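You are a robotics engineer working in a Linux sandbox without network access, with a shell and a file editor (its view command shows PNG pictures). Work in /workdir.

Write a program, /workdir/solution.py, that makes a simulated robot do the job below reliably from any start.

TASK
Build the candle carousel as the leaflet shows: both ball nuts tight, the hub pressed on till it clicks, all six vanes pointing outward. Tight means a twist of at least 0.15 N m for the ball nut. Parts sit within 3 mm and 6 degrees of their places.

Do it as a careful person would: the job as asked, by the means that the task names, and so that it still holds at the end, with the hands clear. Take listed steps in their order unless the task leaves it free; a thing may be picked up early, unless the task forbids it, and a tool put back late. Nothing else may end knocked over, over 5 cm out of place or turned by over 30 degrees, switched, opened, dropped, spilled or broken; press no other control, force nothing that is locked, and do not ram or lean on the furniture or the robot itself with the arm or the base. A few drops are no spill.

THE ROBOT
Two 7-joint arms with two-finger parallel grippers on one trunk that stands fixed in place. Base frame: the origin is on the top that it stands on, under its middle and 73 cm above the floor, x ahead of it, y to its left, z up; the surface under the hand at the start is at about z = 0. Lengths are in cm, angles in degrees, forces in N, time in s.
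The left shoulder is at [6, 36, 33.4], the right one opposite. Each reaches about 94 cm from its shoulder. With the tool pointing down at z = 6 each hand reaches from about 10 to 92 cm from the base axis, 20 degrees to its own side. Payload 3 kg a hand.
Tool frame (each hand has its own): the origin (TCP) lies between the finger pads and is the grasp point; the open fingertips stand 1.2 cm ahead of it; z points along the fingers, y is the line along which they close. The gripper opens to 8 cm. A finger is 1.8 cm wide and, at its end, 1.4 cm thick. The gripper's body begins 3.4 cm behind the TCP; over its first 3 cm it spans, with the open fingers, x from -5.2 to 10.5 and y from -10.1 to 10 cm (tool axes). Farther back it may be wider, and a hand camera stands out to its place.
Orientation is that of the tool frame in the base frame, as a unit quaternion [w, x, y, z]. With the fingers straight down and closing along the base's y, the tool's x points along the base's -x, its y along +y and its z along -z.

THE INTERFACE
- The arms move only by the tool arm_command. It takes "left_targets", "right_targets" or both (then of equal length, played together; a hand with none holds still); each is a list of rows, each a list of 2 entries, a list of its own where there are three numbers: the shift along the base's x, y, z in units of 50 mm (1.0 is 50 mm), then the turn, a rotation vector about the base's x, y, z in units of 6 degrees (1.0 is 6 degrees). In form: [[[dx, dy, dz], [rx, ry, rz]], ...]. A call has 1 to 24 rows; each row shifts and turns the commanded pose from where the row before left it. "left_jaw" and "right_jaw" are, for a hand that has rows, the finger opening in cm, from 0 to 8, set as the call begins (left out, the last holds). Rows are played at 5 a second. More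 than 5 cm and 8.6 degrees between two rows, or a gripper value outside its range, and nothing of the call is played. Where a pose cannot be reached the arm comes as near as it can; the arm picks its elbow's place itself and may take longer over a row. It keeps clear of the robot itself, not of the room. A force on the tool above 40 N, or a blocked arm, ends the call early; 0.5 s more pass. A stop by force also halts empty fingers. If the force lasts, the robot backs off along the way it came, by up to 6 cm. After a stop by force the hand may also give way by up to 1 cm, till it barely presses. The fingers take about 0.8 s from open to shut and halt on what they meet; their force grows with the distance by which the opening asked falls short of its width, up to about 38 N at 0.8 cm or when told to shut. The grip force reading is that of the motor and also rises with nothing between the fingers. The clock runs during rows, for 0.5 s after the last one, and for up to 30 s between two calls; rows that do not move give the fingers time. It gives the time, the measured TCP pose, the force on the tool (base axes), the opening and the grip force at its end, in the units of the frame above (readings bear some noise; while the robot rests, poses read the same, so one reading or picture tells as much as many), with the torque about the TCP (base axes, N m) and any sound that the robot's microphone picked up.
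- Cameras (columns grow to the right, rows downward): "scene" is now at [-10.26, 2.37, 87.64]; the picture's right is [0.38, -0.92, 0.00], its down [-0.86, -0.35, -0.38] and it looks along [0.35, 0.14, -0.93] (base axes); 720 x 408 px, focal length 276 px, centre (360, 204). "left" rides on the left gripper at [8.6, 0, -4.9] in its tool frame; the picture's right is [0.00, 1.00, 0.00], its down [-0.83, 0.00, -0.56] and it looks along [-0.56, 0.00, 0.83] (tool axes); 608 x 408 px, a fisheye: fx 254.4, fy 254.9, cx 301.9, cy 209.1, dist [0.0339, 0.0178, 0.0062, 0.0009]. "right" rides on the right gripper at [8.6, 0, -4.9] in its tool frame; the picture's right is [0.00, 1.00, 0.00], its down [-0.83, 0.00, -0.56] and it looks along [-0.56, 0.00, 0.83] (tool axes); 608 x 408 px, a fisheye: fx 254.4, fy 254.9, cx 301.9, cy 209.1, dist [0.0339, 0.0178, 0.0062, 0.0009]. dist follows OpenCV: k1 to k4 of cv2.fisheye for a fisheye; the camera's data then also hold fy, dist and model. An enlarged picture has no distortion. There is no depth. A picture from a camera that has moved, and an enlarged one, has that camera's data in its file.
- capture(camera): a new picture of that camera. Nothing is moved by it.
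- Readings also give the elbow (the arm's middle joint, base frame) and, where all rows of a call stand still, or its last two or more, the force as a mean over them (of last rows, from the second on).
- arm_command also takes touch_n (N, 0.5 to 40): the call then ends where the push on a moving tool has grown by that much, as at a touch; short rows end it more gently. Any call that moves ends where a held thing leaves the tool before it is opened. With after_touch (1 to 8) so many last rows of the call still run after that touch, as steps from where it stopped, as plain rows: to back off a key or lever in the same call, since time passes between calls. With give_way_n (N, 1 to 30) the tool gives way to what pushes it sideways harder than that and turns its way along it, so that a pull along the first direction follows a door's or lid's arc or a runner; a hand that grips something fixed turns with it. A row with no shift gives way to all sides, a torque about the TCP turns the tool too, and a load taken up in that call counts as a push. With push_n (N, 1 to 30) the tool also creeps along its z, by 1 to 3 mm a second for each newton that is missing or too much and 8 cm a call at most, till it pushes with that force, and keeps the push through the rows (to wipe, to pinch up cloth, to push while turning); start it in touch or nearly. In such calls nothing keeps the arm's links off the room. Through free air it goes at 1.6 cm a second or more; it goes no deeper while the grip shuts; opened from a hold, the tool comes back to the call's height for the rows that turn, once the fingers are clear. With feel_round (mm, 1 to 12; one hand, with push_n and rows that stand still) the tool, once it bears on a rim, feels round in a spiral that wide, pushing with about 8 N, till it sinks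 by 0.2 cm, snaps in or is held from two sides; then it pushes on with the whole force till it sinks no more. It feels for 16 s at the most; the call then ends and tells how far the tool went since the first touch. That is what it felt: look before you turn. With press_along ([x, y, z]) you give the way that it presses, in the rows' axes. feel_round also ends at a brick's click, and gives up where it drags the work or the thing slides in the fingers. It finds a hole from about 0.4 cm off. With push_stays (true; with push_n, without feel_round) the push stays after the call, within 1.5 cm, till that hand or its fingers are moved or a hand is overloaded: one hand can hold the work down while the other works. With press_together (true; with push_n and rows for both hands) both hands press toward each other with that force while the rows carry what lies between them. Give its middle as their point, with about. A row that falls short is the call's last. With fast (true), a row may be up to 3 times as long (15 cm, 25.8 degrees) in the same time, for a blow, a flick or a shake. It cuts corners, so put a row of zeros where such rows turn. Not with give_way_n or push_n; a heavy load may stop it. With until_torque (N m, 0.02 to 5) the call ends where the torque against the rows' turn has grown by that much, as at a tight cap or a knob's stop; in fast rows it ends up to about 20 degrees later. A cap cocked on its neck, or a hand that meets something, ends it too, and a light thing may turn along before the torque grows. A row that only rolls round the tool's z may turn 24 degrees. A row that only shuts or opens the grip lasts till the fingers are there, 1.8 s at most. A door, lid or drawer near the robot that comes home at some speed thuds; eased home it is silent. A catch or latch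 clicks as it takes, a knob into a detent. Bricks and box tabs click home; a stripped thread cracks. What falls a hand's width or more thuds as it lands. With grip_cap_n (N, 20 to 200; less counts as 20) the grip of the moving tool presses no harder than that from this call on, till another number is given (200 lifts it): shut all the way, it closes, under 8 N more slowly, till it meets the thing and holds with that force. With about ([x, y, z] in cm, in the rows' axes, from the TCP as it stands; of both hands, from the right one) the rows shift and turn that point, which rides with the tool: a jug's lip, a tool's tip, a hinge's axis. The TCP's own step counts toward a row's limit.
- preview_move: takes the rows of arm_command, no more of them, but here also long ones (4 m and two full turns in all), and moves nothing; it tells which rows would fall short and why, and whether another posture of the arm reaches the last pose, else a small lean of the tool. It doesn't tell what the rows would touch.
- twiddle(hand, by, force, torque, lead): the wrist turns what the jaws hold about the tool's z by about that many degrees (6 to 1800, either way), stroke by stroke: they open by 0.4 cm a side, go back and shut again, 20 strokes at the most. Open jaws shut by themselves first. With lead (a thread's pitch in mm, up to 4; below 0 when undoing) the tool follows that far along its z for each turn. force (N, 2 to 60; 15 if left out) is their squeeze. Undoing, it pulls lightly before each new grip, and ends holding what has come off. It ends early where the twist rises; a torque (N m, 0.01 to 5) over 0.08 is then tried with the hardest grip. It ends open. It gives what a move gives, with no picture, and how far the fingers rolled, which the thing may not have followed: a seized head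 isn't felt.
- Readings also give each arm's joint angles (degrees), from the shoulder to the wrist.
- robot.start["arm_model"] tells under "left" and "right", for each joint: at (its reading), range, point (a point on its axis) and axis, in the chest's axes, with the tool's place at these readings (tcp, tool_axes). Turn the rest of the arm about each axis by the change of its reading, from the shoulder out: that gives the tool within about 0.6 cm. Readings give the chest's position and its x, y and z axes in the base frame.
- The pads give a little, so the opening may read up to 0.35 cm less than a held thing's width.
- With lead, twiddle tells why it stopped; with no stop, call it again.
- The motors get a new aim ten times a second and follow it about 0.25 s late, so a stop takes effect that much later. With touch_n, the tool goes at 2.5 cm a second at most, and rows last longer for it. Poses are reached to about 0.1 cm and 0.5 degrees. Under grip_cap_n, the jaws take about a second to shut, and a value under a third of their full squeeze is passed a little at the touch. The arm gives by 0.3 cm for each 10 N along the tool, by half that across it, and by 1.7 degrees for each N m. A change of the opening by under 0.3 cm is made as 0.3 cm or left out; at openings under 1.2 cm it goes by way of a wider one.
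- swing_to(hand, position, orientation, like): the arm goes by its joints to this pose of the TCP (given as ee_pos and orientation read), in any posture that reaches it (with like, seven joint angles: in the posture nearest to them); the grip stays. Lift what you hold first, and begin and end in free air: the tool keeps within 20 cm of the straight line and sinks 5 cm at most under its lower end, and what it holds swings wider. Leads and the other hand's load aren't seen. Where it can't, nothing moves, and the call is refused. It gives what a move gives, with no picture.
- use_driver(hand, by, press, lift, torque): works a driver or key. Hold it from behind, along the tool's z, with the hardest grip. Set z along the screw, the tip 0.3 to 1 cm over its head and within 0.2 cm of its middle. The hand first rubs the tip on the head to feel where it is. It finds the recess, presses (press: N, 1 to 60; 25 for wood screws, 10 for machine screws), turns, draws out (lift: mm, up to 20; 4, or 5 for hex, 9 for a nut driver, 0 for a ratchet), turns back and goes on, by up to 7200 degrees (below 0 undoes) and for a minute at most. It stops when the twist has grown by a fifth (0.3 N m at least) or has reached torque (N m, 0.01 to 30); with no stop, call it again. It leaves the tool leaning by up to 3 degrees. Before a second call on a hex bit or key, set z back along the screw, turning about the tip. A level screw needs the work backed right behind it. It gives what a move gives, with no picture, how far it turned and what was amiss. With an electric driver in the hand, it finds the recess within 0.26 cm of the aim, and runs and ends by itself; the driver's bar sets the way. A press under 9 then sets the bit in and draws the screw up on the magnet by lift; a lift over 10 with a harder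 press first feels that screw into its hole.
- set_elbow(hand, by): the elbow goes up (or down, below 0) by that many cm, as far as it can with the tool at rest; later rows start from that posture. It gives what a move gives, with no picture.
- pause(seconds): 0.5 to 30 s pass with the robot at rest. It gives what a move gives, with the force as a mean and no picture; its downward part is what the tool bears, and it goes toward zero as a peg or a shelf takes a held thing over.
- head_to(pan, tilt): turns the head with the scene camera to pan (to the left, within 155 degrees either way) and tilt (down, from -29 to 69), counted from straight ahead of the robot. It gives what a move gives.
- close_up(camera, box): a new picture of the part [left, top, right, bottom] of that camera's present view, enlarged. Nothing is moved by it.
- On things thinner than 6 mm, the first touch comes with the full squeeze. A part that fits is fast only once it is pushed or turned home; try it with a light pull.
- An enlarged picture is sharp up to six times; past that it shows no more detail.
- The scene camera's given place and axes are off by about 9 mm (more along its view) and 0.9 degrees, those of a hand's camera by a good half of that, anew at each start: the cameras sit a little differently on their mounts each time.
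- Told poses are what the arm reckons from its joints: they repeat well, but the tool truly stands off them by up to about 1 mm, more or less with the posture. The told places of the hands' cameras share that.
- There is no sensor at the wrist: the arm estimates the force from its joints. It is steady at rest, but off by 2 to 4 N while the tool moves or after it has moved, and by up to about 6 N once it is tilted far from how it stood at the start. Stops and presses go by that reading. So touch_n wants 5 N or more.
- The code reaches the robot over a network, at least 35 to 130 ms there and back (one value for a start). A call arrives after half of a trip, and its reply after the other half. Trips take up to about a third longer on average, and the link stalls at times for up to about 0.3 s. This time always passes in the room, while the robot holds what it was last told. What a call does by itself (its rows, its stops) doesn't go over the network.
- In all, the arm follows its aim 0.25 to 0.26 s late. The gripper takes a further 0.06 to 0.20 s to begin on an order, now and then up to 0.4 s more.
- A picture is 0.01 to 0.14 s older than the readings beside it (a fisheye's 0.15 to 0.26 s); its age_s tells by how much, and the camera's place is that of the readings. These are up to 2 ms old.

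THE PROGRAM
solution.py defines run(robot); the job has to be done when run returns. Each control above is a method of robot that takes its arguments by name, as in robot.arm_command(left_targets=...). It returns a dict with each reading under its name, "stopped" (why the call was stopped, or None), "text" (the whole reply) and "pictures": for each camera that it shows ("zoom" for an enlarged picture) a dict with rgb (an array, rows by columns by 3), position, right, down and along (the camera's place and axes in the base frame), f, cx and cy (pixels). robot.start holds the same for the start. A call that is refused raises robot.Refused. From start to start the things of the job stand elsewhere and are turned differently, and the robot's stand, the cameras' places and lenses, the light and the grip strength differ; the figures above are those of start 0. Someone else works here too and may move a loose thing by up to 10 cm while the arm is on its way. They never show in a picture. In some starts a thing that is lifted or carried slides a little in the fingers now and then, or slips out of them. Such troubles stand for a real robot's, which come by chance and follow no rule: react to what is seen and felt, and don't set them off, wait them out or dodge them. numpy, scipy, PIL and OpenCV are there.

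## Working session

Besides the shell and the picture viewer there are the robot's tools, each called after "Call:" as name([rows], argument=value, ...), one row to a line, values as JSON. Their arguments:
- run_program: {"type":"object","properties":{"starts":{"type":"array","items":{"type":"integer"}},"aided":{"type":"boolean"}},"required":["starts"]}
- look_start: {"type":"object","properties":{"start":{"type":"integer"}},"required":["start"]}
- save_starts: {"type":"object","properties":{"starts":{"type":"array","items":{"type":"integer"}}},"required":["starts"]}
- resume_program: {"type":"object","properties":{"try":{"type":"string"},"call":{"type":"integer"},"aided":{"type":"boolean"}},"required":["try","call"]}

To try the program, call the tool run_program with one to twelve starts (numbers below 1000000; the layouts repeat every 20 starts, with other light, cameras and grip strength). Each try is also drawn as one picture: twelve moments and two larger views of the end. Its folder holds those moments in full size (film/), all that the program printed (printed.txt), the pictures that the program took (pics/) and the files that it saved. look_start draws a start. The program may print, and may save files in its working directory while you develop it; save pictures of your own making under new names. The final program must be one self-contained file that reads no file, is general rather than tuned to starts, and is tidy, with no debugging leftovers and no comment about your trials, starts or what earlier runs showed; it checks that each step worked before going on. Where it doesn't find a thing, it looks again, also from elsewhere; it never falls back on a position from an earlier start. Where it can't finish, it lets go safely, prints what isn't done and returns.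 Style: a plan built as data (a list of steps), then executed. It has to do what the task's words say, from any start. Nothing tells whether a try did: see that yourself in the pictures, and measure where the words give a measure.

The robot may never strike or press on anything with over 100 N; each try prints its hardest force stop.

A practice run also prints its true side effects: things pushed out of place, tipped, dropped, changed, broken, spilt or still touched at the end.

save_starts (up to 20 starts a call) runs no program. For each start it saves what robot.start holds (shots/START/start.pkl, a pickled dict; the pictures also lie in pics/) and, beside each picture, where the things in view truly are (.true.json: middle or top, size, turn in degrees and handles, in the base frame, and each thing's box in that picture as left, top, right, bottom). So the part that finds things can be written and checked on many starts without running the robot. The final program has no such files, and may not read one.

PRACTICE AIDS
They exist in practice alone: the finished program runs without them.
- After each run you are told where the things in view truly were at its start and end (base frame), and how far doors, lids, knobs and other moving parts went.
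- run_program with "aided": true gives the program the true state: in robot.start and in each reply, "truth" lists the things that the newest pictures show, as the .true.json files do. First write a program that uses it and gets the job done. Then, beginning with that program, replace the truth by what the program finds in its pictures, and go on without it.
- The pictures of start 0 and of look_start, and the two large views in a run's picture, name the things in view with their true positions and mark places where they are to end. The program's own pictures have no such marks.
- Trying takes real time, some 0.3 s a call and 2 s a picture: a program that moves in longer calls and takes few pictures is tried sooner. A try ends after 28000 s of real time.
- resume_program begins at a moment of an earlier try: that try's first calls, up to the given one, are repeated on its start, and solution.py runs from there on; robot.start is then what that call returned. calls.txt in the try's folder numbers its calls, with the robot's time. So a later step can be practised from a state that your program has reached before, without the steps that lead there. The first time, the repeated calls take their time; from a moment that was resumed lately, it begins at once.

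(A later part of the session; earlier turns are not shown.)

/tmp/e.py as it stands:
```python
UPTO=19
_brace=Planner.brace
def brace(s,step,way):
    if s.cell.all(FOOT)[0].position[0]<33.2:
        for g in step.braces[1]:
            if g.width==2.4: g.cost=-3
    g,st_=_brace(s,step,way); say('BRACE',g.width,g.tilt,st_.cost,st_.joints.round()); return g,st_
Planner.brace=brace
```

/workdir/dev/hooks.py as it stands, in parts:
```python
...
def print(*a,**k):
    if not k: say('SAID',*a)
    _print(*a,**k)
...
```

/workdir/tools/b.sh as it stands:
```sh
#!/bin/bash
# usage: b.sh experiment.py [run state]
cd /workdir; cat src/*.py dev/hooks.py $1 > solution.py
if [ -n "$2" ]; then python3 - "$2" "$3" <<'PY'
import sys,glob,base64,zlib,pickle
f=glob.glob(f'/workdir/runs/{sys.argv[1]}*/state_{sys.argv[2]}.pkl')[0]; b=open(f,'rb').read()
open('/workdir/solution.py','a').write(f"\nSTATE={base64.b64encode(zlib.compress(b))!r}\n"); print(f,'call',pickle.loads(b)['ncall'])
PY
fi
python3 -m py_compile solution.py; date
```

Call:
run_program(starts=[120,122,124,125,127,131,132,133,134,136,138,139])

```text
start 120: the program ran to its end; ended at 1505 s after 1005 calls; force stops 0; side effects: none; picture: runs/055_start120/film.png
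truly, at the start (base frame, cm): carousel foot middle [33.6, 14.2, 7.4], turned -93.0 degrees; tall tealight middle [16.7, 0.8, 1.0], turned -102.0 degrees; tall tealight middle [25.9, -2.5, 1.0], turned -90.0 degrees; tall tealight middle [10.5, -2.3, 1.0], turned -79.0 degrees; tall tealight middle [10.3, -18.3, 1.0], turned -78.0 degrees; turntable with spindle middle [42.5, -3.0, 9.3], turned -90.0 degrees; turned tree middle [39.0, -12.7, 3.5], turned -90.0 degrees; turned pillar middle [33.5, 0.3, 5.3], turned -96.0 degrees; turned tree middle [39.0, -18.3, 3.5], turned -90.0 degrees; turned pillar middle [35.1, -6.2, 5.3], turned -86.0 degrees; cross beam middle [42.3, 43.7, 0.5], turned -83.0 degrees; wooden vane middle [24.5, 49.9, 1.9], turned -90.0 degrees; wooden vane middle [29.7, 49.9, 1.9], turned -90.0 degrees; wooden vane middle [34.9, 49.9, 1.9], turned -90.0 degrees; wooden vane middle [24.5, 35.9, 1.9], turned -90.0 degrees; wooden vane middle [29.7, 35.9, 1.9], turned -90.0 degrees
truly, at the end (base frame, cm): carousel foot middle [36.3, 13.5, 7.4], turned -116.0 degrees; tall tealight middle [39.9, 6.8, 2.2], turned -103.0 degrees; tall tealight middle [43.8, 14.7, 2.2], turned -102.0 degrees; tall tealight middle [28.7, 12.3, 2.2], turned 48.0 degrees; tall tealight middle [32.7, 20.2, 2.2], turned 30.0 degrees; turntable with spindle middle [36.3, 13.5, 9.5], turned -113.0 degrees; turned tree middle [38.9, 12.3, 5.7], turned -144.0 degrees; turned pillar middle [32.9, 6.4, 7.2], turned -101.0 degrees; turned tree middle [33.6, 14.6, 5.7], turned 97.0 degrees; turned pillar middle [39.7, 20.4, 7.2], turned -127.0 degrees; cross beam middle [36.3, 13.5, 13.0], turned -116.0 degrees; wooden vane middle [35.6, 19.3, 19.0], turned 96.0 degrees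; wooden vane middle [36.9, 7.6, 19.0], turned -84.0 degrees; wooden vane middle [30.9, 15.8, 19.0], turned 156.0 degrees; wooden vane middle [31.5, 10.0, 19.0], turned -144.0 degrees; wooden vane middle [41.7, 11.1, 19.0], turned -24.0 degrees
the fingers missed the beam; trying again
the carousel is built

start 122: the program ran to its end; ended at 1539 s after 948 calls; force stops 0; side effects: none; picture: runs/055_start122/film.png
truly, at the start (base frame, cm): carousel foot middle [28.1, 7.2, 7.4], turned -88.0 degrees; tall tealight middle [24.2, -9.2, 1.0], turned -64.0 degrees; tall tealight middle [24.5, -16.8, 1.0], turned -68.0 degrees; tall tealight middle [10.7, -18.7, 1.0], turned -78.0 degrees; tall tealight middle [17.7, -22.9, 1.0], turned -121.0 degrees; turntable with spindle middle [42.5, -13.0, 9.3], turned -90.0 degrees; turned tree middle [39.0, -22.7, 3.5], turned -90.0 degrees; turned pillar middle [44.6, -4.8, 5.3], turned -117.0 degrees; turned tree middle [39.0, -28.3, 3.5], turned -90.0 degrees; turned pillar middle [32.2, -12.6, 5.3], turned -125.0 degrees; cross beam middle [46.6, 22.9, 1.3], turned -78.0 degrees; wooden vane middle [24.5, 39.9, 1.9], turned -90.0 degrees; wooden vane middle [29.7, 39.9, 1.9], turned -90.0 degrees; wooden vane middle [34.9, 39.9, 1.9], turned -90.0 degrees; wooden vane middle [24.5, 25.9, 1.9], turned -90.0 degrees; wooden vane middle [29.7, 25.9, 1.9], turned -90.0 degrees
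truly, at the end (base frame, cm): carousel foot middle [31.2, 6.9, 7.4], turned -107.0 degrees; tall tealight middle [24.0, 4.6, 2.2], turned -96.0 degrees; tall tealight middle [35.9, 0.9, 2.2], turned -69.0 degrees; tall tealight middle [26.6, 12.9, 2.2], turned -164.0 degrees; tall tealight middle [38.5, 9.3, 2.2], turned -152.0 degrees; turntable with spindle middle [31.2, 6.9, 9.5], turned 75.0 degrees; turned tree middle [34.0, 6.1, 5.7], turned 14.0 degrees; turned pillar middle [28.8, -0.6, 7.2], turned -108.0 degrees; turned tree middle [28.4, 7.7, 5.7], turned 179.0 degrees; turned pillar middle [33.5, 14.3, 7.2], turned -165.0 degrees; cross beam middle [31.2, 6.9, 13.0], turned -107.0 degrees; wooden vane middle [26.9, 2.8, 19.0], turned -136.0 degrees; wooden vane middle [35.5, 11.0, 19.0], turned 44.0 degrees; wooden vane middle [32.6, 1.2, 19.0], turned -76.0 degrees; wooden vane middle [36.9, 5.2, 19.0], turned -16.0 degrees; wooden vane middle [29.8, 12.6, 19.0], turned 104.0 degrees
the tealight is not where it was; trying again
the carousel is built

start 124: the program ran to its end; ended at 1425 s after 916 calls; force stops 0; side effects: none; picture: runs/055_start124/film.png
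truly, at the start (base frame, cm): carousel foot middle [29.2, 5.4, 7.4], turned -104.0 degrees; tall tealight middle [22.5, -11.4, 1.0], turned -55.0 degrees; tall tealight middle [10.1, -8.3, 1.0], turned -94.0 degrees; tall tealight middle [12.0, -18.5, 1.0], turned -65.0 degrees; tall tealight middle [24.1, -33.6, 1.0], turned -84.0 degrees; turntable with spindle middle [42.5, -13.0, 9.3], turned -90.0 degrees; turned tree middle [39.0, -22.7, 3.5], turned -90.0 degrees; turned pillar middle [31.8, -11.3, 5.3], turned -81.0 degrees; turned tree middle [39.0, -28.3, 3.5], turned -90.0 degrees; turned pillar middle [29.5, -19.1, 5.3], turned -79.0 degrees; cross beam middle [43.2, 31.5, 1.1], turned -106.0 degrees; wooden vane middle [24.5, 39.9, 1.9], turned -90.0 degrees; wooden vane middle [29.7, 39.9, 1.9], turned -90.0 degrees; wooden vane middle [34.9, 39.9, 1.9], turned -90.0 degrees; wooden vane middle [24.5, 25.9, 1.9], turned -90.0 degrees; wooden vane middle [29.7, 25.9, 1.9], turned -90.0 degrees
truly, at the end (base frame, cm): carousel foot middle [29.1, 5.4, 7.4], turned -107.0 degrees; tall tealight middle [21.8, 3.0, 2.2], turned -72.0 degrees; tall tealight middle [33.8, -0.6, 2.2], turned -21.0 degrees; tall tealight middle [36.4, 7.8, 2.2], turned -127.0 degrees; tall tealight middle [24.4, 11.5, 2.2], turned -145.0 degrees; turntable with spindle middle [29.1, 5.4, 9.5], turned -107.0 degrees; turned tree middle [31.8, 4.6, 5.7], turned -124.0 degrees; turned pillar middle [26.8, -2.0, 7.2], turned -53.0 degrees; turned tree middle [26.3, 6.3, 5.7], turned 42.0 degrees; turned pillar middle [31.3, 12.9, 7.2], turned -2.0 degrees; cross beam middle [29.1, 5.5, 13.0], turned 73.0 degrees; wooden vane middle [24.8, 1.4, 19.0], turned -137.0 degrees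; wooden vane middle [33.4, 9.4, 19.0], turned 43.0 degrees; wooden vane middle [30.4, -0.3, 19.0], turned -77.0 degrees; wooden vane middle [34.7, 3.7, 19.0], turned -17.0 degrees; wooden vane middle [27.8, 11.2, 19.0], turned 103.0 degrees
the beam sits askew in the fingers; trying again
the carousel is built

start 125: the program ran to its end; ended at 1442 s after 885 calls; force stops 0; side effects: none; picture: runs/055_start125/film.png
truly, at the start (base frame, cm): carousel foot middle [29.8, 5.8, 7.4], turned -83.0 degrees; tall tealight middle [12.9, -7.3, 1.0], turned -109.0 degrees; tall tealight middle [25.6, -10.2, 1.0], turned -68.0 degrees; tall tealight middle [16.5, -20.8, 1.0], turned -99.0 degrees; tall tealight middle [23.0, -19.7, 1.0], turned -69.0 degrees; turntable with spindle middle [42.5, -13.0, 9.3], turned -90.0 degrees; turned tree middle [39.0, -22.7, 3.5], turned -90.0 degrees; turned pillar middle [30.9, -12.6, 5.3], turned -90.0 degrees; turned tree middle [39.0, -28.3, 3.5], turned -90.0 degrees; turned pillar middle [29.9, -19.3, 5.3], turned -114.0 degrees; cross beam middle [45.8, 24.6, 1.5], turned -91.0 degrees; wooden vane middle [24.5, 39.9, 1.9], turned -90.0 degrees; wooden vane middle [29.7, 39.9, 1.9], turned -90.0 degrees; wooden vane middle [34.9, 39.9, 1.9], turned -90.0 degrees; wooden vane middle [24.5, 25.9, 1.9], turned -90.0 degrees; wooden vane middle [29.7, 25.9, 1.9], turned -90.0 degrees
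truly, at the end (base frame, cm): carousel foot middle [29.8, 6.2, 7.4], turned -86.0 degrees; tall tealight middle [36.4, 2.2, 2.2], turned -120.0 degrees; tall tealight middle [23.3, 10.2, 2.2], turned 40.0 degrees; tall tealight middle [23.9, 1.3, 2.2], turned -125.0 degrees; tall tealight middle [35.8, 10.9, 2.2], turned -4.0 degrees; turntable with spindle middle [29.8, 6.2, 9.5], turned -84.0 degrees; turned tree middle [32.7, 6.4, 5.7], turned -100.0 degrees; turned pillar middle [30.4, -1.6, 7.2], turned -72.0 degrees; turned tree middle [27.0, 5.9, 5.7], turned 50.0 degrees; turned pillar middle [29.3, 14.0, 7.2], turned -78.0 degrees; cross beam middle [29.9, 6.1, 13.0], turned -86.0 degrees; wooden vane middle [24.0, 5.5, 19.0], turned -174.0 degrees; wooden vane middle [26.4, 10.9, 19.0], turned 126.0 degrees; wooden vane middle [35.7, 6.8, 19.0], turned 6.0 degrees; wooden vane middle [33.3, 1.4, 19.0], turned -54.0 degrees; wooden vane middle [32.3, 11.5, 19.0], turned 66.0 degrees
the carousel is built

start 127: the program ran to its end; ended at 1564 s after 946 calls; force stops 0; side effects: none; picture: runs/055_start127/film.png
truly, at the start (base frame, cm): carousel foot middle [29.6, 14.1, 7.4], turned -93.0 degrees; tall tealight middle [10.8, 7.9, 1.0], turned -58.0 degrees; tall tealight middle [20.2, -5.3, 1.0], turned -83.0 degrees; tall tealight middle [13.1, -6.0, 1.0], turned -89.0 degrees; tall tealight middle [15.7, -23.8, 1.0], turned -75.0 degrees; turntable with spindle middle [42.5, -3.0, 9.3], turned -90.0 degrees; turned tree middle [39.0, -12.7, 3.5], turned -90.0 degrees; turned pillar middle [31.5, -0.3, 5.3], turned -80.0 degrees; turned tree middle [39.0, -18.3, 3.5], turned -90.0 degrees; turned pillar middle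 [28.5, -6.9, 5.3], turned -80.0 degrees; cross beam middle [43.6, 43.9, 0.5], turned -93.0 degrees; wooden vane middle [24.5, 49.9, 1.9], turned -90.0 degrees; wooden vane middle [29.7, 49.9, 1.9], turned -90.0 degrees; wooden vane middle [34.9, 49.9, 1.9], turned -90.0 degrees; wooden vane middle [24.5, 35.9, 1.9], turned -90.0 degrees; wooden vane middle [29.7, 35.9, 1.9], turned -90.0 degrees
truly, at the end (base frame, cm): carousel foot middle [32.6, 13.4, 7.4], turned -114.0 degrees; tall tealight middle [25.2, 12.0, 2.2], turned 8.0 degrees; tall tealight middle [40.2, 14.9, 2.2], turned -93.0 degrees; tall tealight middle [28.7, 20.0, 2.2], turned 135.0 degrees; tall tealight middle [36.6, 6.9, 2.2], turned -143.0 degrees; turntable with spindle middle [32.6, 13.4, 9.5], turned -115.0 degrees; turned tree middle [30.0, 14.6, 5.7], turned -174.0 degrees; turned pillar middle [29.4, 6.3, 7.2], turned -98.0 degrees; turned tree middle [35.2, 12.2, 5.7], turned 21.0 degrees; turned pillar middle [35.8, 20.6, 7.2], turned -130.0 degrees; cross beam middle [32.7, 13.4, 13.0], turned 66.0 degrees; wooden vane middle [37.9, 10.9, 19.0], turned -26.0 degrees; wooden vane middle [37.5, 16.8, 19.0], turned 34.0 degrees; wooden vane middle [33.1, 7.6, 19.0], turned -86.0 degrees; wooden vane middle [32.2, 19.3, 19.0], turned 94.0 degrees; wooden vane middle [27.8, 10.1, 19.0], turned -146.0 degrees
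the tealight is not where it was; trying again
the carousel is built

start 131: the program ran to its end; ended at 1711 s after 992 calls; force stops 0; side effects: none; picture: runs/055_start131/film.png
truly, at the start (base frame, cm): carousel foot middle [36.4, 16.1, 7.4], turned -88.0 degrees; tall tealight middle [13.8, 3.7, 1.0], turned -67.0 degrees; tall tealight middle [16.3, -6.8, 1.0], turned -91.0 degrees; tall tealight middle [25.3, -12.6, 1.0], turned -68.0 degrees; tall tealight middle [10.8, -17.2, 1.0], turned -110.0 degrees; turntable with spindle middle [42.5, -3.0, 9.3], turned -90.0 degrees; turned tree middle [39.0, -12.7, 3.5], turned -90.0 degrees; turned pillar middle [21.5, 6.9, 5.3], turned -84.0 degrees; turned tree middle [39.0, -18.3, 3.5], turned -90.0 degrees; turned pillar middle [31.5, -9.7, 5.3], turned -76.0 degrees; cross beam middle [41.8, 48.1, 0.5], turned -76.0 degrees; wooden vane middle [24.5, 49.9, 1.9], turned -90.0 degrees; wooden vane middle [29.7, 49.9, 1.9], turned -90.0 degrees; wooden vane middle [34.9, 49.9, 1.9], turned -90.0 degrees; wooden vane middle [24.5, 35.9, 1.9], turned -90.0 degrees; wooden vane middle [29.7, 35.9, 1.9], turned -90.0 degrees
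truly, at the end (base frame, cm): carousel foot middle [36.6, 15.8, 7.4], turned -90.0 degrees; tall tealight middle [30.3, 11.5, 2.2], turned -53.0 degrees; tall tealight middle [42.9, 20.2, 2.2], turned -46.0 degrees; tall tealight middle [42.8, 11.4, 2.2], turned -53.0 degrees; tall tealight middle [30.4, 20.2, 2.2], turned 39.0 degrees; turntable with spindle middle [36.6, 15.8, 9.5], turned 61.0 degrees; turned tree middle [34.1, 17.2, 5.7], turned -179.0 degrees; turned pillar middle [36.6, 8.0, 7.2], turned -120.0 degrees; turned tree middle [39.1, 14.4, 5.7], turned -44.0 degrees; turned pillar middle [36.6, 23.6, 7.2], turned -3.0 degrees; cross beam middle [36.6, 15.8, 13.0], turned 90.0 degrees; wooden vane middle [36.5, 9.9, 19.0], turned -90.0 degrees; wooden vane middle [41.7, 12.8, 19.0], turned -30.0 degrees; wooden vane middle [31.5, 12.8, 19.0], turned -150.0 degrees; wooden vane middle [31.5, 18.8, 19.0], turned 150.0 degrees; wooden vane middle [41.7, 18.7, 19.0], turned 30.0 degrees
the carousel is built

start 132: the program ran to its end; ended at 1443 s after 971 calls; force stops 0; side effects: none; picture: runs/055_start132/film.png
truly, at the start (base frame, cm): carousel foot middle [33.0, 16.7, 7.4], turned -79.0 degrees; tall tealight middle [14.5, 1.1, 1.0], turned -87.0 degrees; tall tealight middle [12.1, -6.0, 1.0], turned -77.0 degrees; tall tealight middle [20.6, -4.2, 1.0], turned -81.0 degrees; tall tealight middle [11.5, -22.0, 1.0], turned -69.0 degrees; turntable with spindle middle [42.5, -3.0, 9.3], turned -90.0 degrees; turned tree middle [39.0, -12.7, 3.5], turned -90.0 degrees; turned pillar middle [29.1, -1.2, 5.3], turned -77.0 degrees; turned tree middle [39.0, -18.3, 3.5], turned -90.0 degrees; turned pillar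 middle [34.7, -5.6, 5.3], turned -78.0 degrees; cross beam middle [46.3, 42.2, 1.7], turned -85.0 degrees; wooden vane middle [24.5, 49.9, 1.9], turned -90.0 degrees; wooden vane middle [29.7, 49.9, 1.9], turned -90.0 degrees; wooden vane middle [34.9, 49.9, 1.9], turned -90.0 degrees; wooden vane middle [24.5, 35.9, 1.9], turned -90.0 degrees; wooden vane middle [29.7, 35.9, 1.9], turned -90.0 degrees
truly, at the end (base frame, cm): carousel foot middle [35.8, 16.5, 7.4], turned -99.0 degrees; tall tealight middle [42.7, 19.9, 2.2], turned -65.0 degrees; tall tealight middle [30.2, 21.8, 2.2], turned -115.0 degrees; tall tealight middle [41.3, 11.3, 2.2], turned -75.0 degrees; tall tealight middle [29.0, 13.1, 2.2], turned 27.0 degrees; turntable with spindle middle [35.8, 16.5, 9.5], turned -97.0 degrees; turned tree middle [32.9, 16.9, 5.7], turned 157.0 degrees; turned pillar middle [34.6, 8.9, 7.2], turned -82.0 degrees; turned tree middle [38.7, 16.2, 5.7], turned 66.0 degrees; turned pillar middle [36.9, 24.3, 7.2], turned -86.0 degrees; cross beam middle [35.8, 16.6, 13.0], turned 81.0 degrees; wooden vane middle [38.1, 11.1, 19.0], turned -67.0 degrees; wooden vane middle [41.6, 15.8, 19.0], turned -7.0 degrees; wooden vane middle [32.2, 11.8, 19.0], turned -127.0 degrees; wooden vane middle [29.9, 17.3, 19.0], turned 173.0 degrees; wooden vane middle [39.4, 21.2, 19.0], turned 53.0 degrees
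the ball nut is not where it was; trying again
the carousel is built

start 133: the program ran to its end; ended at 1451 s after 946 calls; force stops 0; side effects: none; picture: runs/055_start133/film.png
truly, at the start (base frame, cm): carousel foot middle [36.7, 7.6, 7.4], turned -94.0 degrees; tall tealight middle [23.8, -11.5, 1.0], turned -111.0 degrees; tall tealight middle [34.2, -16.7, 1.0], turned -101.0 degrees; tall tealight middle [17.6, -23.9, 1.0], turned -89.0 degrees; tall tealight middle [37.5, -36.4, 1.0], turned -72.0 degrees; turntable with spindle middle [42.5, -13.0, 9.3], turned -90.0 degrees; turned tree middle [39.0, -22.7, 3.5], turned -90.0 degrees; turned pillar middle [18.7, -5.7, 5.3], turned -91.0 degrees; turned tree middle [39.0, -28.3, 3.5], turned -90.0 degrees; turned pillar middle [29.3, -11.1, 5.3], turned -92.0 degrees; cross beam middle [42.4, 39.2, 0.5], turned -98.0 degrees; wooden vane middle [24.5, 39.9, 1.9], turned -90.0 degrees; wooden vane middle [29.7, 39.9, 1.9], turned -90.0 degrees; wooden vane middle [34.9, 39.9, 1.9], turned -90.0 degrees; wooden vane middle [24.5, 25.9, 1.9], turned -90.0 degrees; wooden vane middle [29.7, 25.9, 1.9], turned -90.0 degrees
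truly, at the end (base frame, cm): carousel foot middle [36.6, 7.5, 7.4], turned -94.0 degrees; tall tealight middle [30.7, 12.3, 2.2], turned -94.0 degrees; tall tealight middle [42.6, 2.6, 2.2], turned -90.0 degrees; tall tealight middle [30.1, 3.5, 2.2], turned -18.0 degrees; tall tealight middle [43.2, 11.4, 2.2], turned 1.0 degrees; turntable with spindle middle [36.6, 7.5, 9.5], turned 85.0 degrees; turned tree middle [39.5, 7.2, 5.7], turned -125.0 degrees; turned pillar middle [37.2, 15.2, 7.2], turned -94.0 degrees; turned tree middle [33.7, 7.7, 5.7], turned 56.0 degrees; turned pillar middle [36.1, -0.3, 7.2], turned -66.0 degrees; cross beam middle [36.6, 7.5, 13.0], turned 86.0 degrees; wooden vane middle [42.5, 6.9, 19.0], turned -5.0 degrees; wooden vane middle [39.1, 2.1, 19.0], turned -66.0 degrees; wooden vane middle [40.1, 12.3, 19.0], turned 54.0 degrees; wooden vane middle [33.2, 2.7, 19.0], turned -126.0 degrees; wooden vane middle [34.2, 12.8, 19.0], turned 115.0 degrees
the tealight is not where it was; trying again
the carousel is built

start 134: the program ran to its end; ended at 1509 s after 972 calls; force stops 0; side effects: none; picture: runs/055_start134/film.png
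truly, at the start (base frame, cm): carousel foot middle [34.9, 14.1, 7.4], turned -93.0 degrees; tall tealight middle [12.1, 6.0, 1.0], turned -77.0 degrees; tall tealight middle [19.9, 0.5, 1.0], turned -57.0 degrees; tall tealight middle [21.8, -10.1, 1.0], turned -94.0 degrees; tall tealight middle [18.8, -22.6, 1.0], turned -110.0 degrees; turntable with spindle middle [42.5, -3.0, 9.3], turned -90.0 degrees; turned tree middle [39.0, -12.7, 3.5], turned -90.0 degrees; turned pillar middle [29.5, -2.0, 5.3], turned -81.0 degrees; turned tree middle [39.0, -18.3, 3.5], turned -90.0 degrees; turned pillar middle [28.5, -8.1, 5.3], turned -105.0 degrees; cross beam middle [42.4, 43.7, 0.5], turned -93.0 degrees; wooden vane middle [24.5, 49.9, 1.9], turned -90.0 degrees; wooden vane middle [29.7, 49.9, 1.9], turned -90.0 degrees; wooden vane middle [34.9, 49.9, 1.9], turned -90.0 degrees; wooden vane middle [24.5, 35.9, 1.9], turned -90.0 degrees; wooden vane middle [29.7, 35.9, 1.9], turned -90.0 degrees
truly, at the end (base frame, cm): carousel foot middle [34.8, 14.4, 7.4], turned -95.0 degrees; tall tealight middle [28.9, 19.3, 2.2], turned -156.0 degrees; tall tealight middle [41.4, 18.3, 2.2], turned -47.0 degrees; tall tealight middle [28.3, 10.5, 2.2], turned -143.0 degrees; tall tealight middle [40.7, 9.6, 2.2], turned -100.0 degrees; turntable with spindle middle [34.8, 14.4, 9.5], turned 86.0 degrees; turned tree middle [31.9, 14.6, 5.7], turned 161.0 degrees; turned pillar middle [34.2, 6.6, 7.2], turned -56.0 degrees; turned tree middle [37.7, 14.2, 5.7], turned 25.0 degrees; turned pillar middle [35.4, 22.2, 7.2], turned -154.0 degrees; cross beam middle [34.9, 14.4, 13.0], turned 85.0 degrees; wooden vane middle [37.4, 9.1, 19.0], turned -64.0 degrees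; wooden vane middle [40.7, 14.0, 19.0], turned -4.0 degrees; wooden vane middle [31.5, 9.5, 19.0], turned -124.0 degrees; wooden vane middle [38.1, 19.3, 19.0], turned 56.0 degrees; wooden vane middle [28.9, 14.8, 19.0], turned 176.0 degrees
the tealight has slipped out of the fingers; trying again
the carousel is built

start 136: the program ran to its end; ended at 1379 s after 900 calls; force stops 0; side effects: none; picture: runs/055_start136/film.png
truly, at the start (base frame, cm): carousel foot middle [28.7, 6.2, 7.4], turned -95.0 degrees; tall tealight middle [18.2, -11.1, 1.0], turned -114.0 degrees; tall tealight middle [25.2, -18.1, 1.0], turned -119.0 degrees; tall tealight middle [25.3, -25.8, 1.0], turned -92.0 degrees; tall tealight middle [17.0, -25.8, 1.0], turned -55.0 degrees; turntable with spindle middle [42.5, -13.0, 9.3], turned -90.0 degrees; turned tree middle [39.0, -22.7, 3.5], turned -90.0 degrees; turned pillar middle [31.0, -10.0, 5.3], turned -63.0 degrees; turned tree middle [39.0, -28.3, 3.5], turned -90.0 degrees; turned pillar middle [31.3, -17.7, 5.3], turned -112.0 degrees; cross beam middle [44.4, 25.3, 1.2], turned -102.0 degrees; wooden vane middle [24.5, 39.9, 1.9], turned -90.0 degrees; wooden vane middle [29.7, 39.9, 1.9], turned -90.0 degrees; wooden vane middle [34.9, 39.9, 1.9], turned -90.0 degrees; wooden vane middle [24.5, 25.9, 1.9], turned -90.0 degrees; wooden vane middle [29.7, 25.9, 1.9], turned -90.0 degrees
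truly, at the end (base frame, cm): carousel foot middle [28.7, 6.1, 7.4], turned -97.0 degrees; tall tealight middle [22.0, 2.5, 2.2], turned -91.0 degrees; tall tealight middle [34.5, 1.1, 2.2], turned -96.0 degrees; tall tealight middle [35.5, 9.8, 2.2], turned -114.0 degrees; tall tealight middle [23.2, 11.2, 2.2], turned 133.0 degrees; turntable with spindle middle [28.8, 6.1, 9.5], turned -94.0 degrees; turned tree middle [25.9, 6.3, 5.7], turned 146.0 degrees; turned pillar middle [27.8, -1.6, 7.2], turned -71.0 degrees; turned tree middle [31.7, 5.9, 5.7], turned -19.0 degrees; turned pillar middle [29.6, 13.8, 7.2], turned -68.0 degrees; cross beam middle [28.7, 6.1, 13.0], turned -97.0 degrees; wooden vane middle [22.9, 6.5, 19.0], turned 176.0 degrees; wooden vane middle [26.2, 11.4, 19.0], turned 116.0 degrees; wooden vane middle [34.7, 5.7, 19.0], turned -4.0 degrees; wooden vane middle [31.4, 0.8, 19.0], turned -64.0 degrees; wooden vane middle [32.0, 11.0, 19.0], turned 56.0 degrees
the beam sits askew in the fingers; trying again
the carousel is built

start 138: the program ran to its end; ended at 1511 s after 969 calls; force stops 0; side effects: none; picture: runs/055_start138/film.png
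truly, at the start (base frame, cm): carousel foot middle [33.3, 13.9, 7.4], turned -90.0 degrees; tall tealight middle [17.8, 3.2, 1.0], turned -52.0 degrees; tall tealight middle [20.9, -6.1, 1.0], turned -65.0 degrees; tall tealight middle [24.5, -13.8, 1.0], turned -113.0 degrees; tall tealight middle [16.3, -20.8, 1.0], turned -118.0 degrees; turntable with spindle middle [42.5, -3.0, 9.3], turned -90.0 degrees; turned tree middle [39.0, -12.7, 3.5], turned -90.0 degrees; turned pillar middle [30.2, -1.7, 5.3], turned -80.0 degrees; turned tree middle [39.0, -18.3, 3.5], turned -90.0 degrees; turned pillar middle [29.4, -6.2, 5.3], turned -92.0 degrees; cross beam middle [42.5, 44.8, 0.5], turned -75.0 degrees; wooden vane middle [24.5, 49.9, 1.9], turned -90.0 degrees; wooden vane middle [29.7, 49.9, 1.9], turned -90.0 degrees; wooden vane middle [34.9, 49.9, 1.9], turned -90.0 degrees; wooden vane middle [24.5, 35.9, 1.9], turned -90.0 degrees; wooden vane middle [29.7, 35.9, 1.9], turned -90.0 degrees
truly, at the end (base frame, cm): carousel foot middle [35.9, 13.4, 7.4], turned -110.0 degrees; tall tealight middle [43.3, 15.4, 2.2], turned -56.0 degrees; tall tealight middle [28.5, 11.4, 2.2], turned -86.0 degrees; tall tealight middle [40.2, 7.1, 2.2], turned -103.0 degrees; tall tealight middle [31.5, 19.7, 2.2], turned -167.0 degrees; turntable with spindle middle [35.9, 13.4, 9.5], turned -111.0 degrees; turned tree middle [33.2, 14.4, 5.7], turned 141.0 degrees; turned pillar middle [33.1, 6.0, 7.2], turned -80.0 degrees; turned tree middle [38.6, 12.3, 5.7], turned -125.0 degrees; turned pillar middle [38.5, 20.7, 7.2], turned -51.0 degrees; cross beam middle [35.9, 13.4, 13.0], turned 70.0 degrees; wooden vane middle [31.3, 9.6, 19.0], turned -141.0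 degrees; wooden vane middle [36.8, 7.5, 19.0], turned -81.0 degrees; wooden vane middle [30.4, 15.5, 19.0], turned 159.0 degrees; wooden vane middle [34.9, 19.2, 19.0], turned 99.0 degrees; wooden vane middle [41.4, 11.2, 19.0], turned -21.0 degrees
the carousel is built

start 139: the program ran to its end; ended at 1367 s after 905 calls; force stops 0; side effects: none; picture: runs/055_start139/film.png
truly, at the start (base frame, cm): carousel foot middle [36.8, 5.1, 7.4], turned -99.0 degrees; tall tealight middle [19.6, -8.5, 1.0], turned -94.0 degrees; tall tealight middle [25.3, -16.5, 1.0], turned -79.0 degrees; tall tealight middle [25.5, -23.7, 1.0], turned -117.0 degrees; tall tealight middle [16.4, -21.9, 1.0], turned -52.0 degrees; turntable with spindle middle [42.5, -13.0, 9.3], turned -90.0 degrees; turned tree middle [39.0, -22.7, 3.5], turned -90.0 degrees; turned pillar middle [20.2, -2.6, 5.3], turned -99.0 degrees; turned tree middle [39.0, -28.3, 3.5], turned -90.0 degrees; turned pillar middle [32.1, -13.3, 5.3], turned -122.0 degrees; cross beam middle [48.9, 35.9, 1.7], turned -101.0 degrees; wooden vane middle [24.5, 39.9, 1.9], turned -90.0 degrees; wooden vane middle [29.7, 39.9, 1.9], turned -90.0 degrees; wooden vane middle [34.9, 39.9, 1.9], turned -90.0 degrees; wooden vane middle [24.5, 25.9, 1.9], turned -90.0 degrees; wooden vane middle [29.7, 25.9, 1.9], turned -90.0 degrees
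truly, at the end (base frame, cm): carousel foot middle [37.0, 5.2, 7.4], turned -99.0 degrees; tall tealight middle [30.1, 1.8, 2.2], turned -43.0 degrees; tall tealight middle [42.5, -0.1, 2.2], turned -73.0 degrees; tall tealight middle [43.8, 8.6, 2.2], turned -51.0 degrees; tall tealight middle [31.5, 10.5, 2.2], turned 43.0 degrees; turntable with spindle middle [37.0, 5.1, 9.5], turned 79.0 degrees; turned tree middle [34.2, 5.7, 5.7], turned -176.0 degrees; turned pillar middle [35.8, -2.5, 7.2], turned -145.0 degrees; turned tree middle [39.8, 4.6, 5.7], turned -55.0 degrees; turned pillar middle [38.2, 12.9, 7.2], turned -69.0 degrees; cross beam middle [37.0, 5.1, 13.0], turned 81.0 degrees; wooden vane middle [42.8, 3.9, 19.0], turned -12.0 degrees; wooden vane middle [38.8, -0.5, 19.0], turned -72.0 degrees; wooden vane middle [40.9, 9.5, 19.0], turned 48.0 degrees; wooden vane middle [33.0, 0.8, 19.0], turned -132.0 degrees; wooden vane middle [35.2, 10.7, 19.0], turned 108.0 degrees
the carousel is built
```

```bash
cd /workdir; for d in runs/055*; do echo -n "${d##*start}: "; grep -hE "^(BRACE|TURNS)" $d/log.txt | sed 's/\[.*//' | tr '\n' ' '; echo; done; cat /tmp/r2.txt /tmp/r3.txt | wc -l; grep -hE "FAIL|NOBRACE|Error|Trace" /tmp/r2.txt /tmp/r3.txt | cut -c1-420; echo; grep -hc MOVE /tmp/r2.txt /tmp/r3.txt; grep -hc NUT /tmp/r2.txt /tmp/r3.txt; diff -r src backup/src_055 && echo same
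```

```text
120: BRACE 0.55 55 0.64  TURNS right 6.06 BRACE 2.74 25 0.27  TURNS left 6.33 
122: BRACE 0.55 55 0.78  TURNS right 6.08 BRACE 2.4 25 0.62  TURNS left 6.0 
124: BRACE 0.55 55 0.68  TURNS right 6.05 BRACE 2.4 55 1.06  TURNS left 6.04 
125: BRACE 0.55 55 0.81  TURNS right 6.04 BRACE 2.4 55 0.85  TURNS left 6.02 
127: BRACE 0.55 55 0.65  TURNS right 6.04 BRACE 2.4 35 0.6  TURNS left 6.04 
131: BRACE 0.55 55 0.65  TURNS right 6.11 BRACE 2.74 55 1.2  TURNS left 6.15 
132: BRACE 0.55 55 0.7  TURNS right 6.16 BRACE 2.4 35 0.43  TURNS left 6.08 
133: BRACE 2.74 35 1.06  TURNS right 6.24 BRACE 2.74 35 1.16  TURNS left 6.43 
134: BRACE 0.55 55 0.64  TURNS right 6.14 BRACE 2.74 55 1.27  TURNS left 6.29 
136: BRACE 0.55 45 0.82  TURNS right 6.02 BRACE 2.4 55 0.94  TURNS left 6.04 
138: BRACE 0.55 55 0.66  TURNS right 6.16 BRACE 2.74 25 0.74  TURNS left 6.26 
139: BRACE 2.74 35 1.02  TURNS right 5.97 BRACE 2.74 35 1.25  TURNS left 6.22 
73
r54 teL0 teL0 teR1 FAIL(no hand can take a tealight to its place) tuR0 trR2 trR3 piR1 piR1 beL1 baR1/r [fo-21] baL0/b huL0 vaL1 vaR1 vaL3 vaL4 vaL4 [shunt]L3 vaL4 cpu 68
r64 teL0 teL0 teL0 teL2 tuL0 trR3 trR3 piR1 piL1 FAIL(no hand can take a beam to its place) baR2/r baL1/b huL0 vaR3 vaL4 vaR1 vaR2 vaL3 vaL3 cpu 31
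r76 teL0 teL1 teR2 teR2 tuR0 trR2 [tu180] trL2 piL1 piR2 FAIL(no hand can take a beam to its place) baR1/r [fo-21] baL1/NUT huL1 vaL1 vaR1 vaL3 vaL4 vaL4 [shunt]L3 vaL4 cpu 88
r94 teL0 teL1 teR3 teR3 tuR0 trR2 [tu180] trR2 piR1 piR1 FAIL(no hand can take a beam to its place) baR2/r [fo-21] baL0/NUT huL0 vaL1 vaR1 vaL3 vaL4 vaL4 [shunt]L3 vaL4 cpu 152

3
2
3
0
same
```

```bash
cd /workdir; cat > /tmp/ends.py <<'E'
import sys,glob,cv2,numpy as np
fs=sorted(glob.glob(f'/workdir/runs/{sys.argv[1]}_*')); T=[]
for d in fs:
    f=sorted(glob.glob(d+'/film/*'))
    if not T: print([x.split('/')[-1] for x in f], cv2.imread(f[-1]).shape)
    T.append(d)
E
python3 /tmp/ends.py 055; cat tools/ov.py
```

```text
['00_0s.png', '01_66s.png', '02_102s.png', '03_168s.png', '04_234s.png', '05_367s.png', '06_521s.png', '07_761s.png', '08_889s.png', '09_1094s.png', '10_1277s.png', '11_1505s.png'] (400, 640, 3)
# overlay fits: ov.py run cols width [view ids]
exec(open('/workdir/dev/off.py').read())
run=sorted(glob.glob('/workdir/runs/'+sys.argv[1]+'*'))[0]; V=views(run.split('/')[-1]); cols=int(sys.argv[2]); w=int(sys.argv[3])
K={k.name:k for k in (*KIT,LEAFLET,RACK_SLOT)}
F=[]
try:
    with open(run+'/fits.pkl','rb') as f:
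        while True: F.append(pickle.load(f))
except (EOFError,FileNotFoundError): pass
ids=eval(sys.argv[4]) if len(sys.argv)>4 else sorted({f['ids'][0] for f in F})
ims=[]
for i in ids:
    v=V[i]; img=v.rgb.copy()
    for f in F:
        if f['ids'][0]==i and f['name'] in K: img=draw(v,K[f['name']].shape,f['frame'],img,(255,0,255) if f['match']>0.3 else (255,0,0),1,[Thing(K[n],fr) for n,fr in f['others']])
        if f['ids'][0]==i and f.get('parts'): img=draw(v,Assembly([Thing(K[n],f['frame']@fr) for n,fr in f['parts']]),f['frame'],img,(0,255,255),1,[Thing(K[n],fr) for n,fr in f['others']])
    ims.append(img)
sheet(ims,'/tmp/a.png',cols,w,[str(i) for i in ids])
```

```bash
cd /workdir && pgrep -fa dry2; ls runs | tail -5; wc -l src/*.py; cat tools/r.sh; diff -rq src backup/src_055
```

```text
055_start133
055_start134
055_start136
055_start138
055_start139
   107 src/00_head.py
   291 src/10_kit.py
   229 src/20_vision.py
   143 src/25_find.py
    27 src/27_cal.py
    56 src/30_kin.py
   411 src/40_arm.py
   245 src/50_cell.py
   259 src/60_work.py
   543 src/65_build.py
    65 src/70_plan.py
    28 src/80_run.py
  2404 total
#!/bin/bash
# r.sh upto [run state [extra.py]]
(echo "UPTO=$1"; [ -n "$4" ] && cat $4) > /tmp/e.py; /workdir/tools/b.sh /tmp/e.py $2 $3
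```

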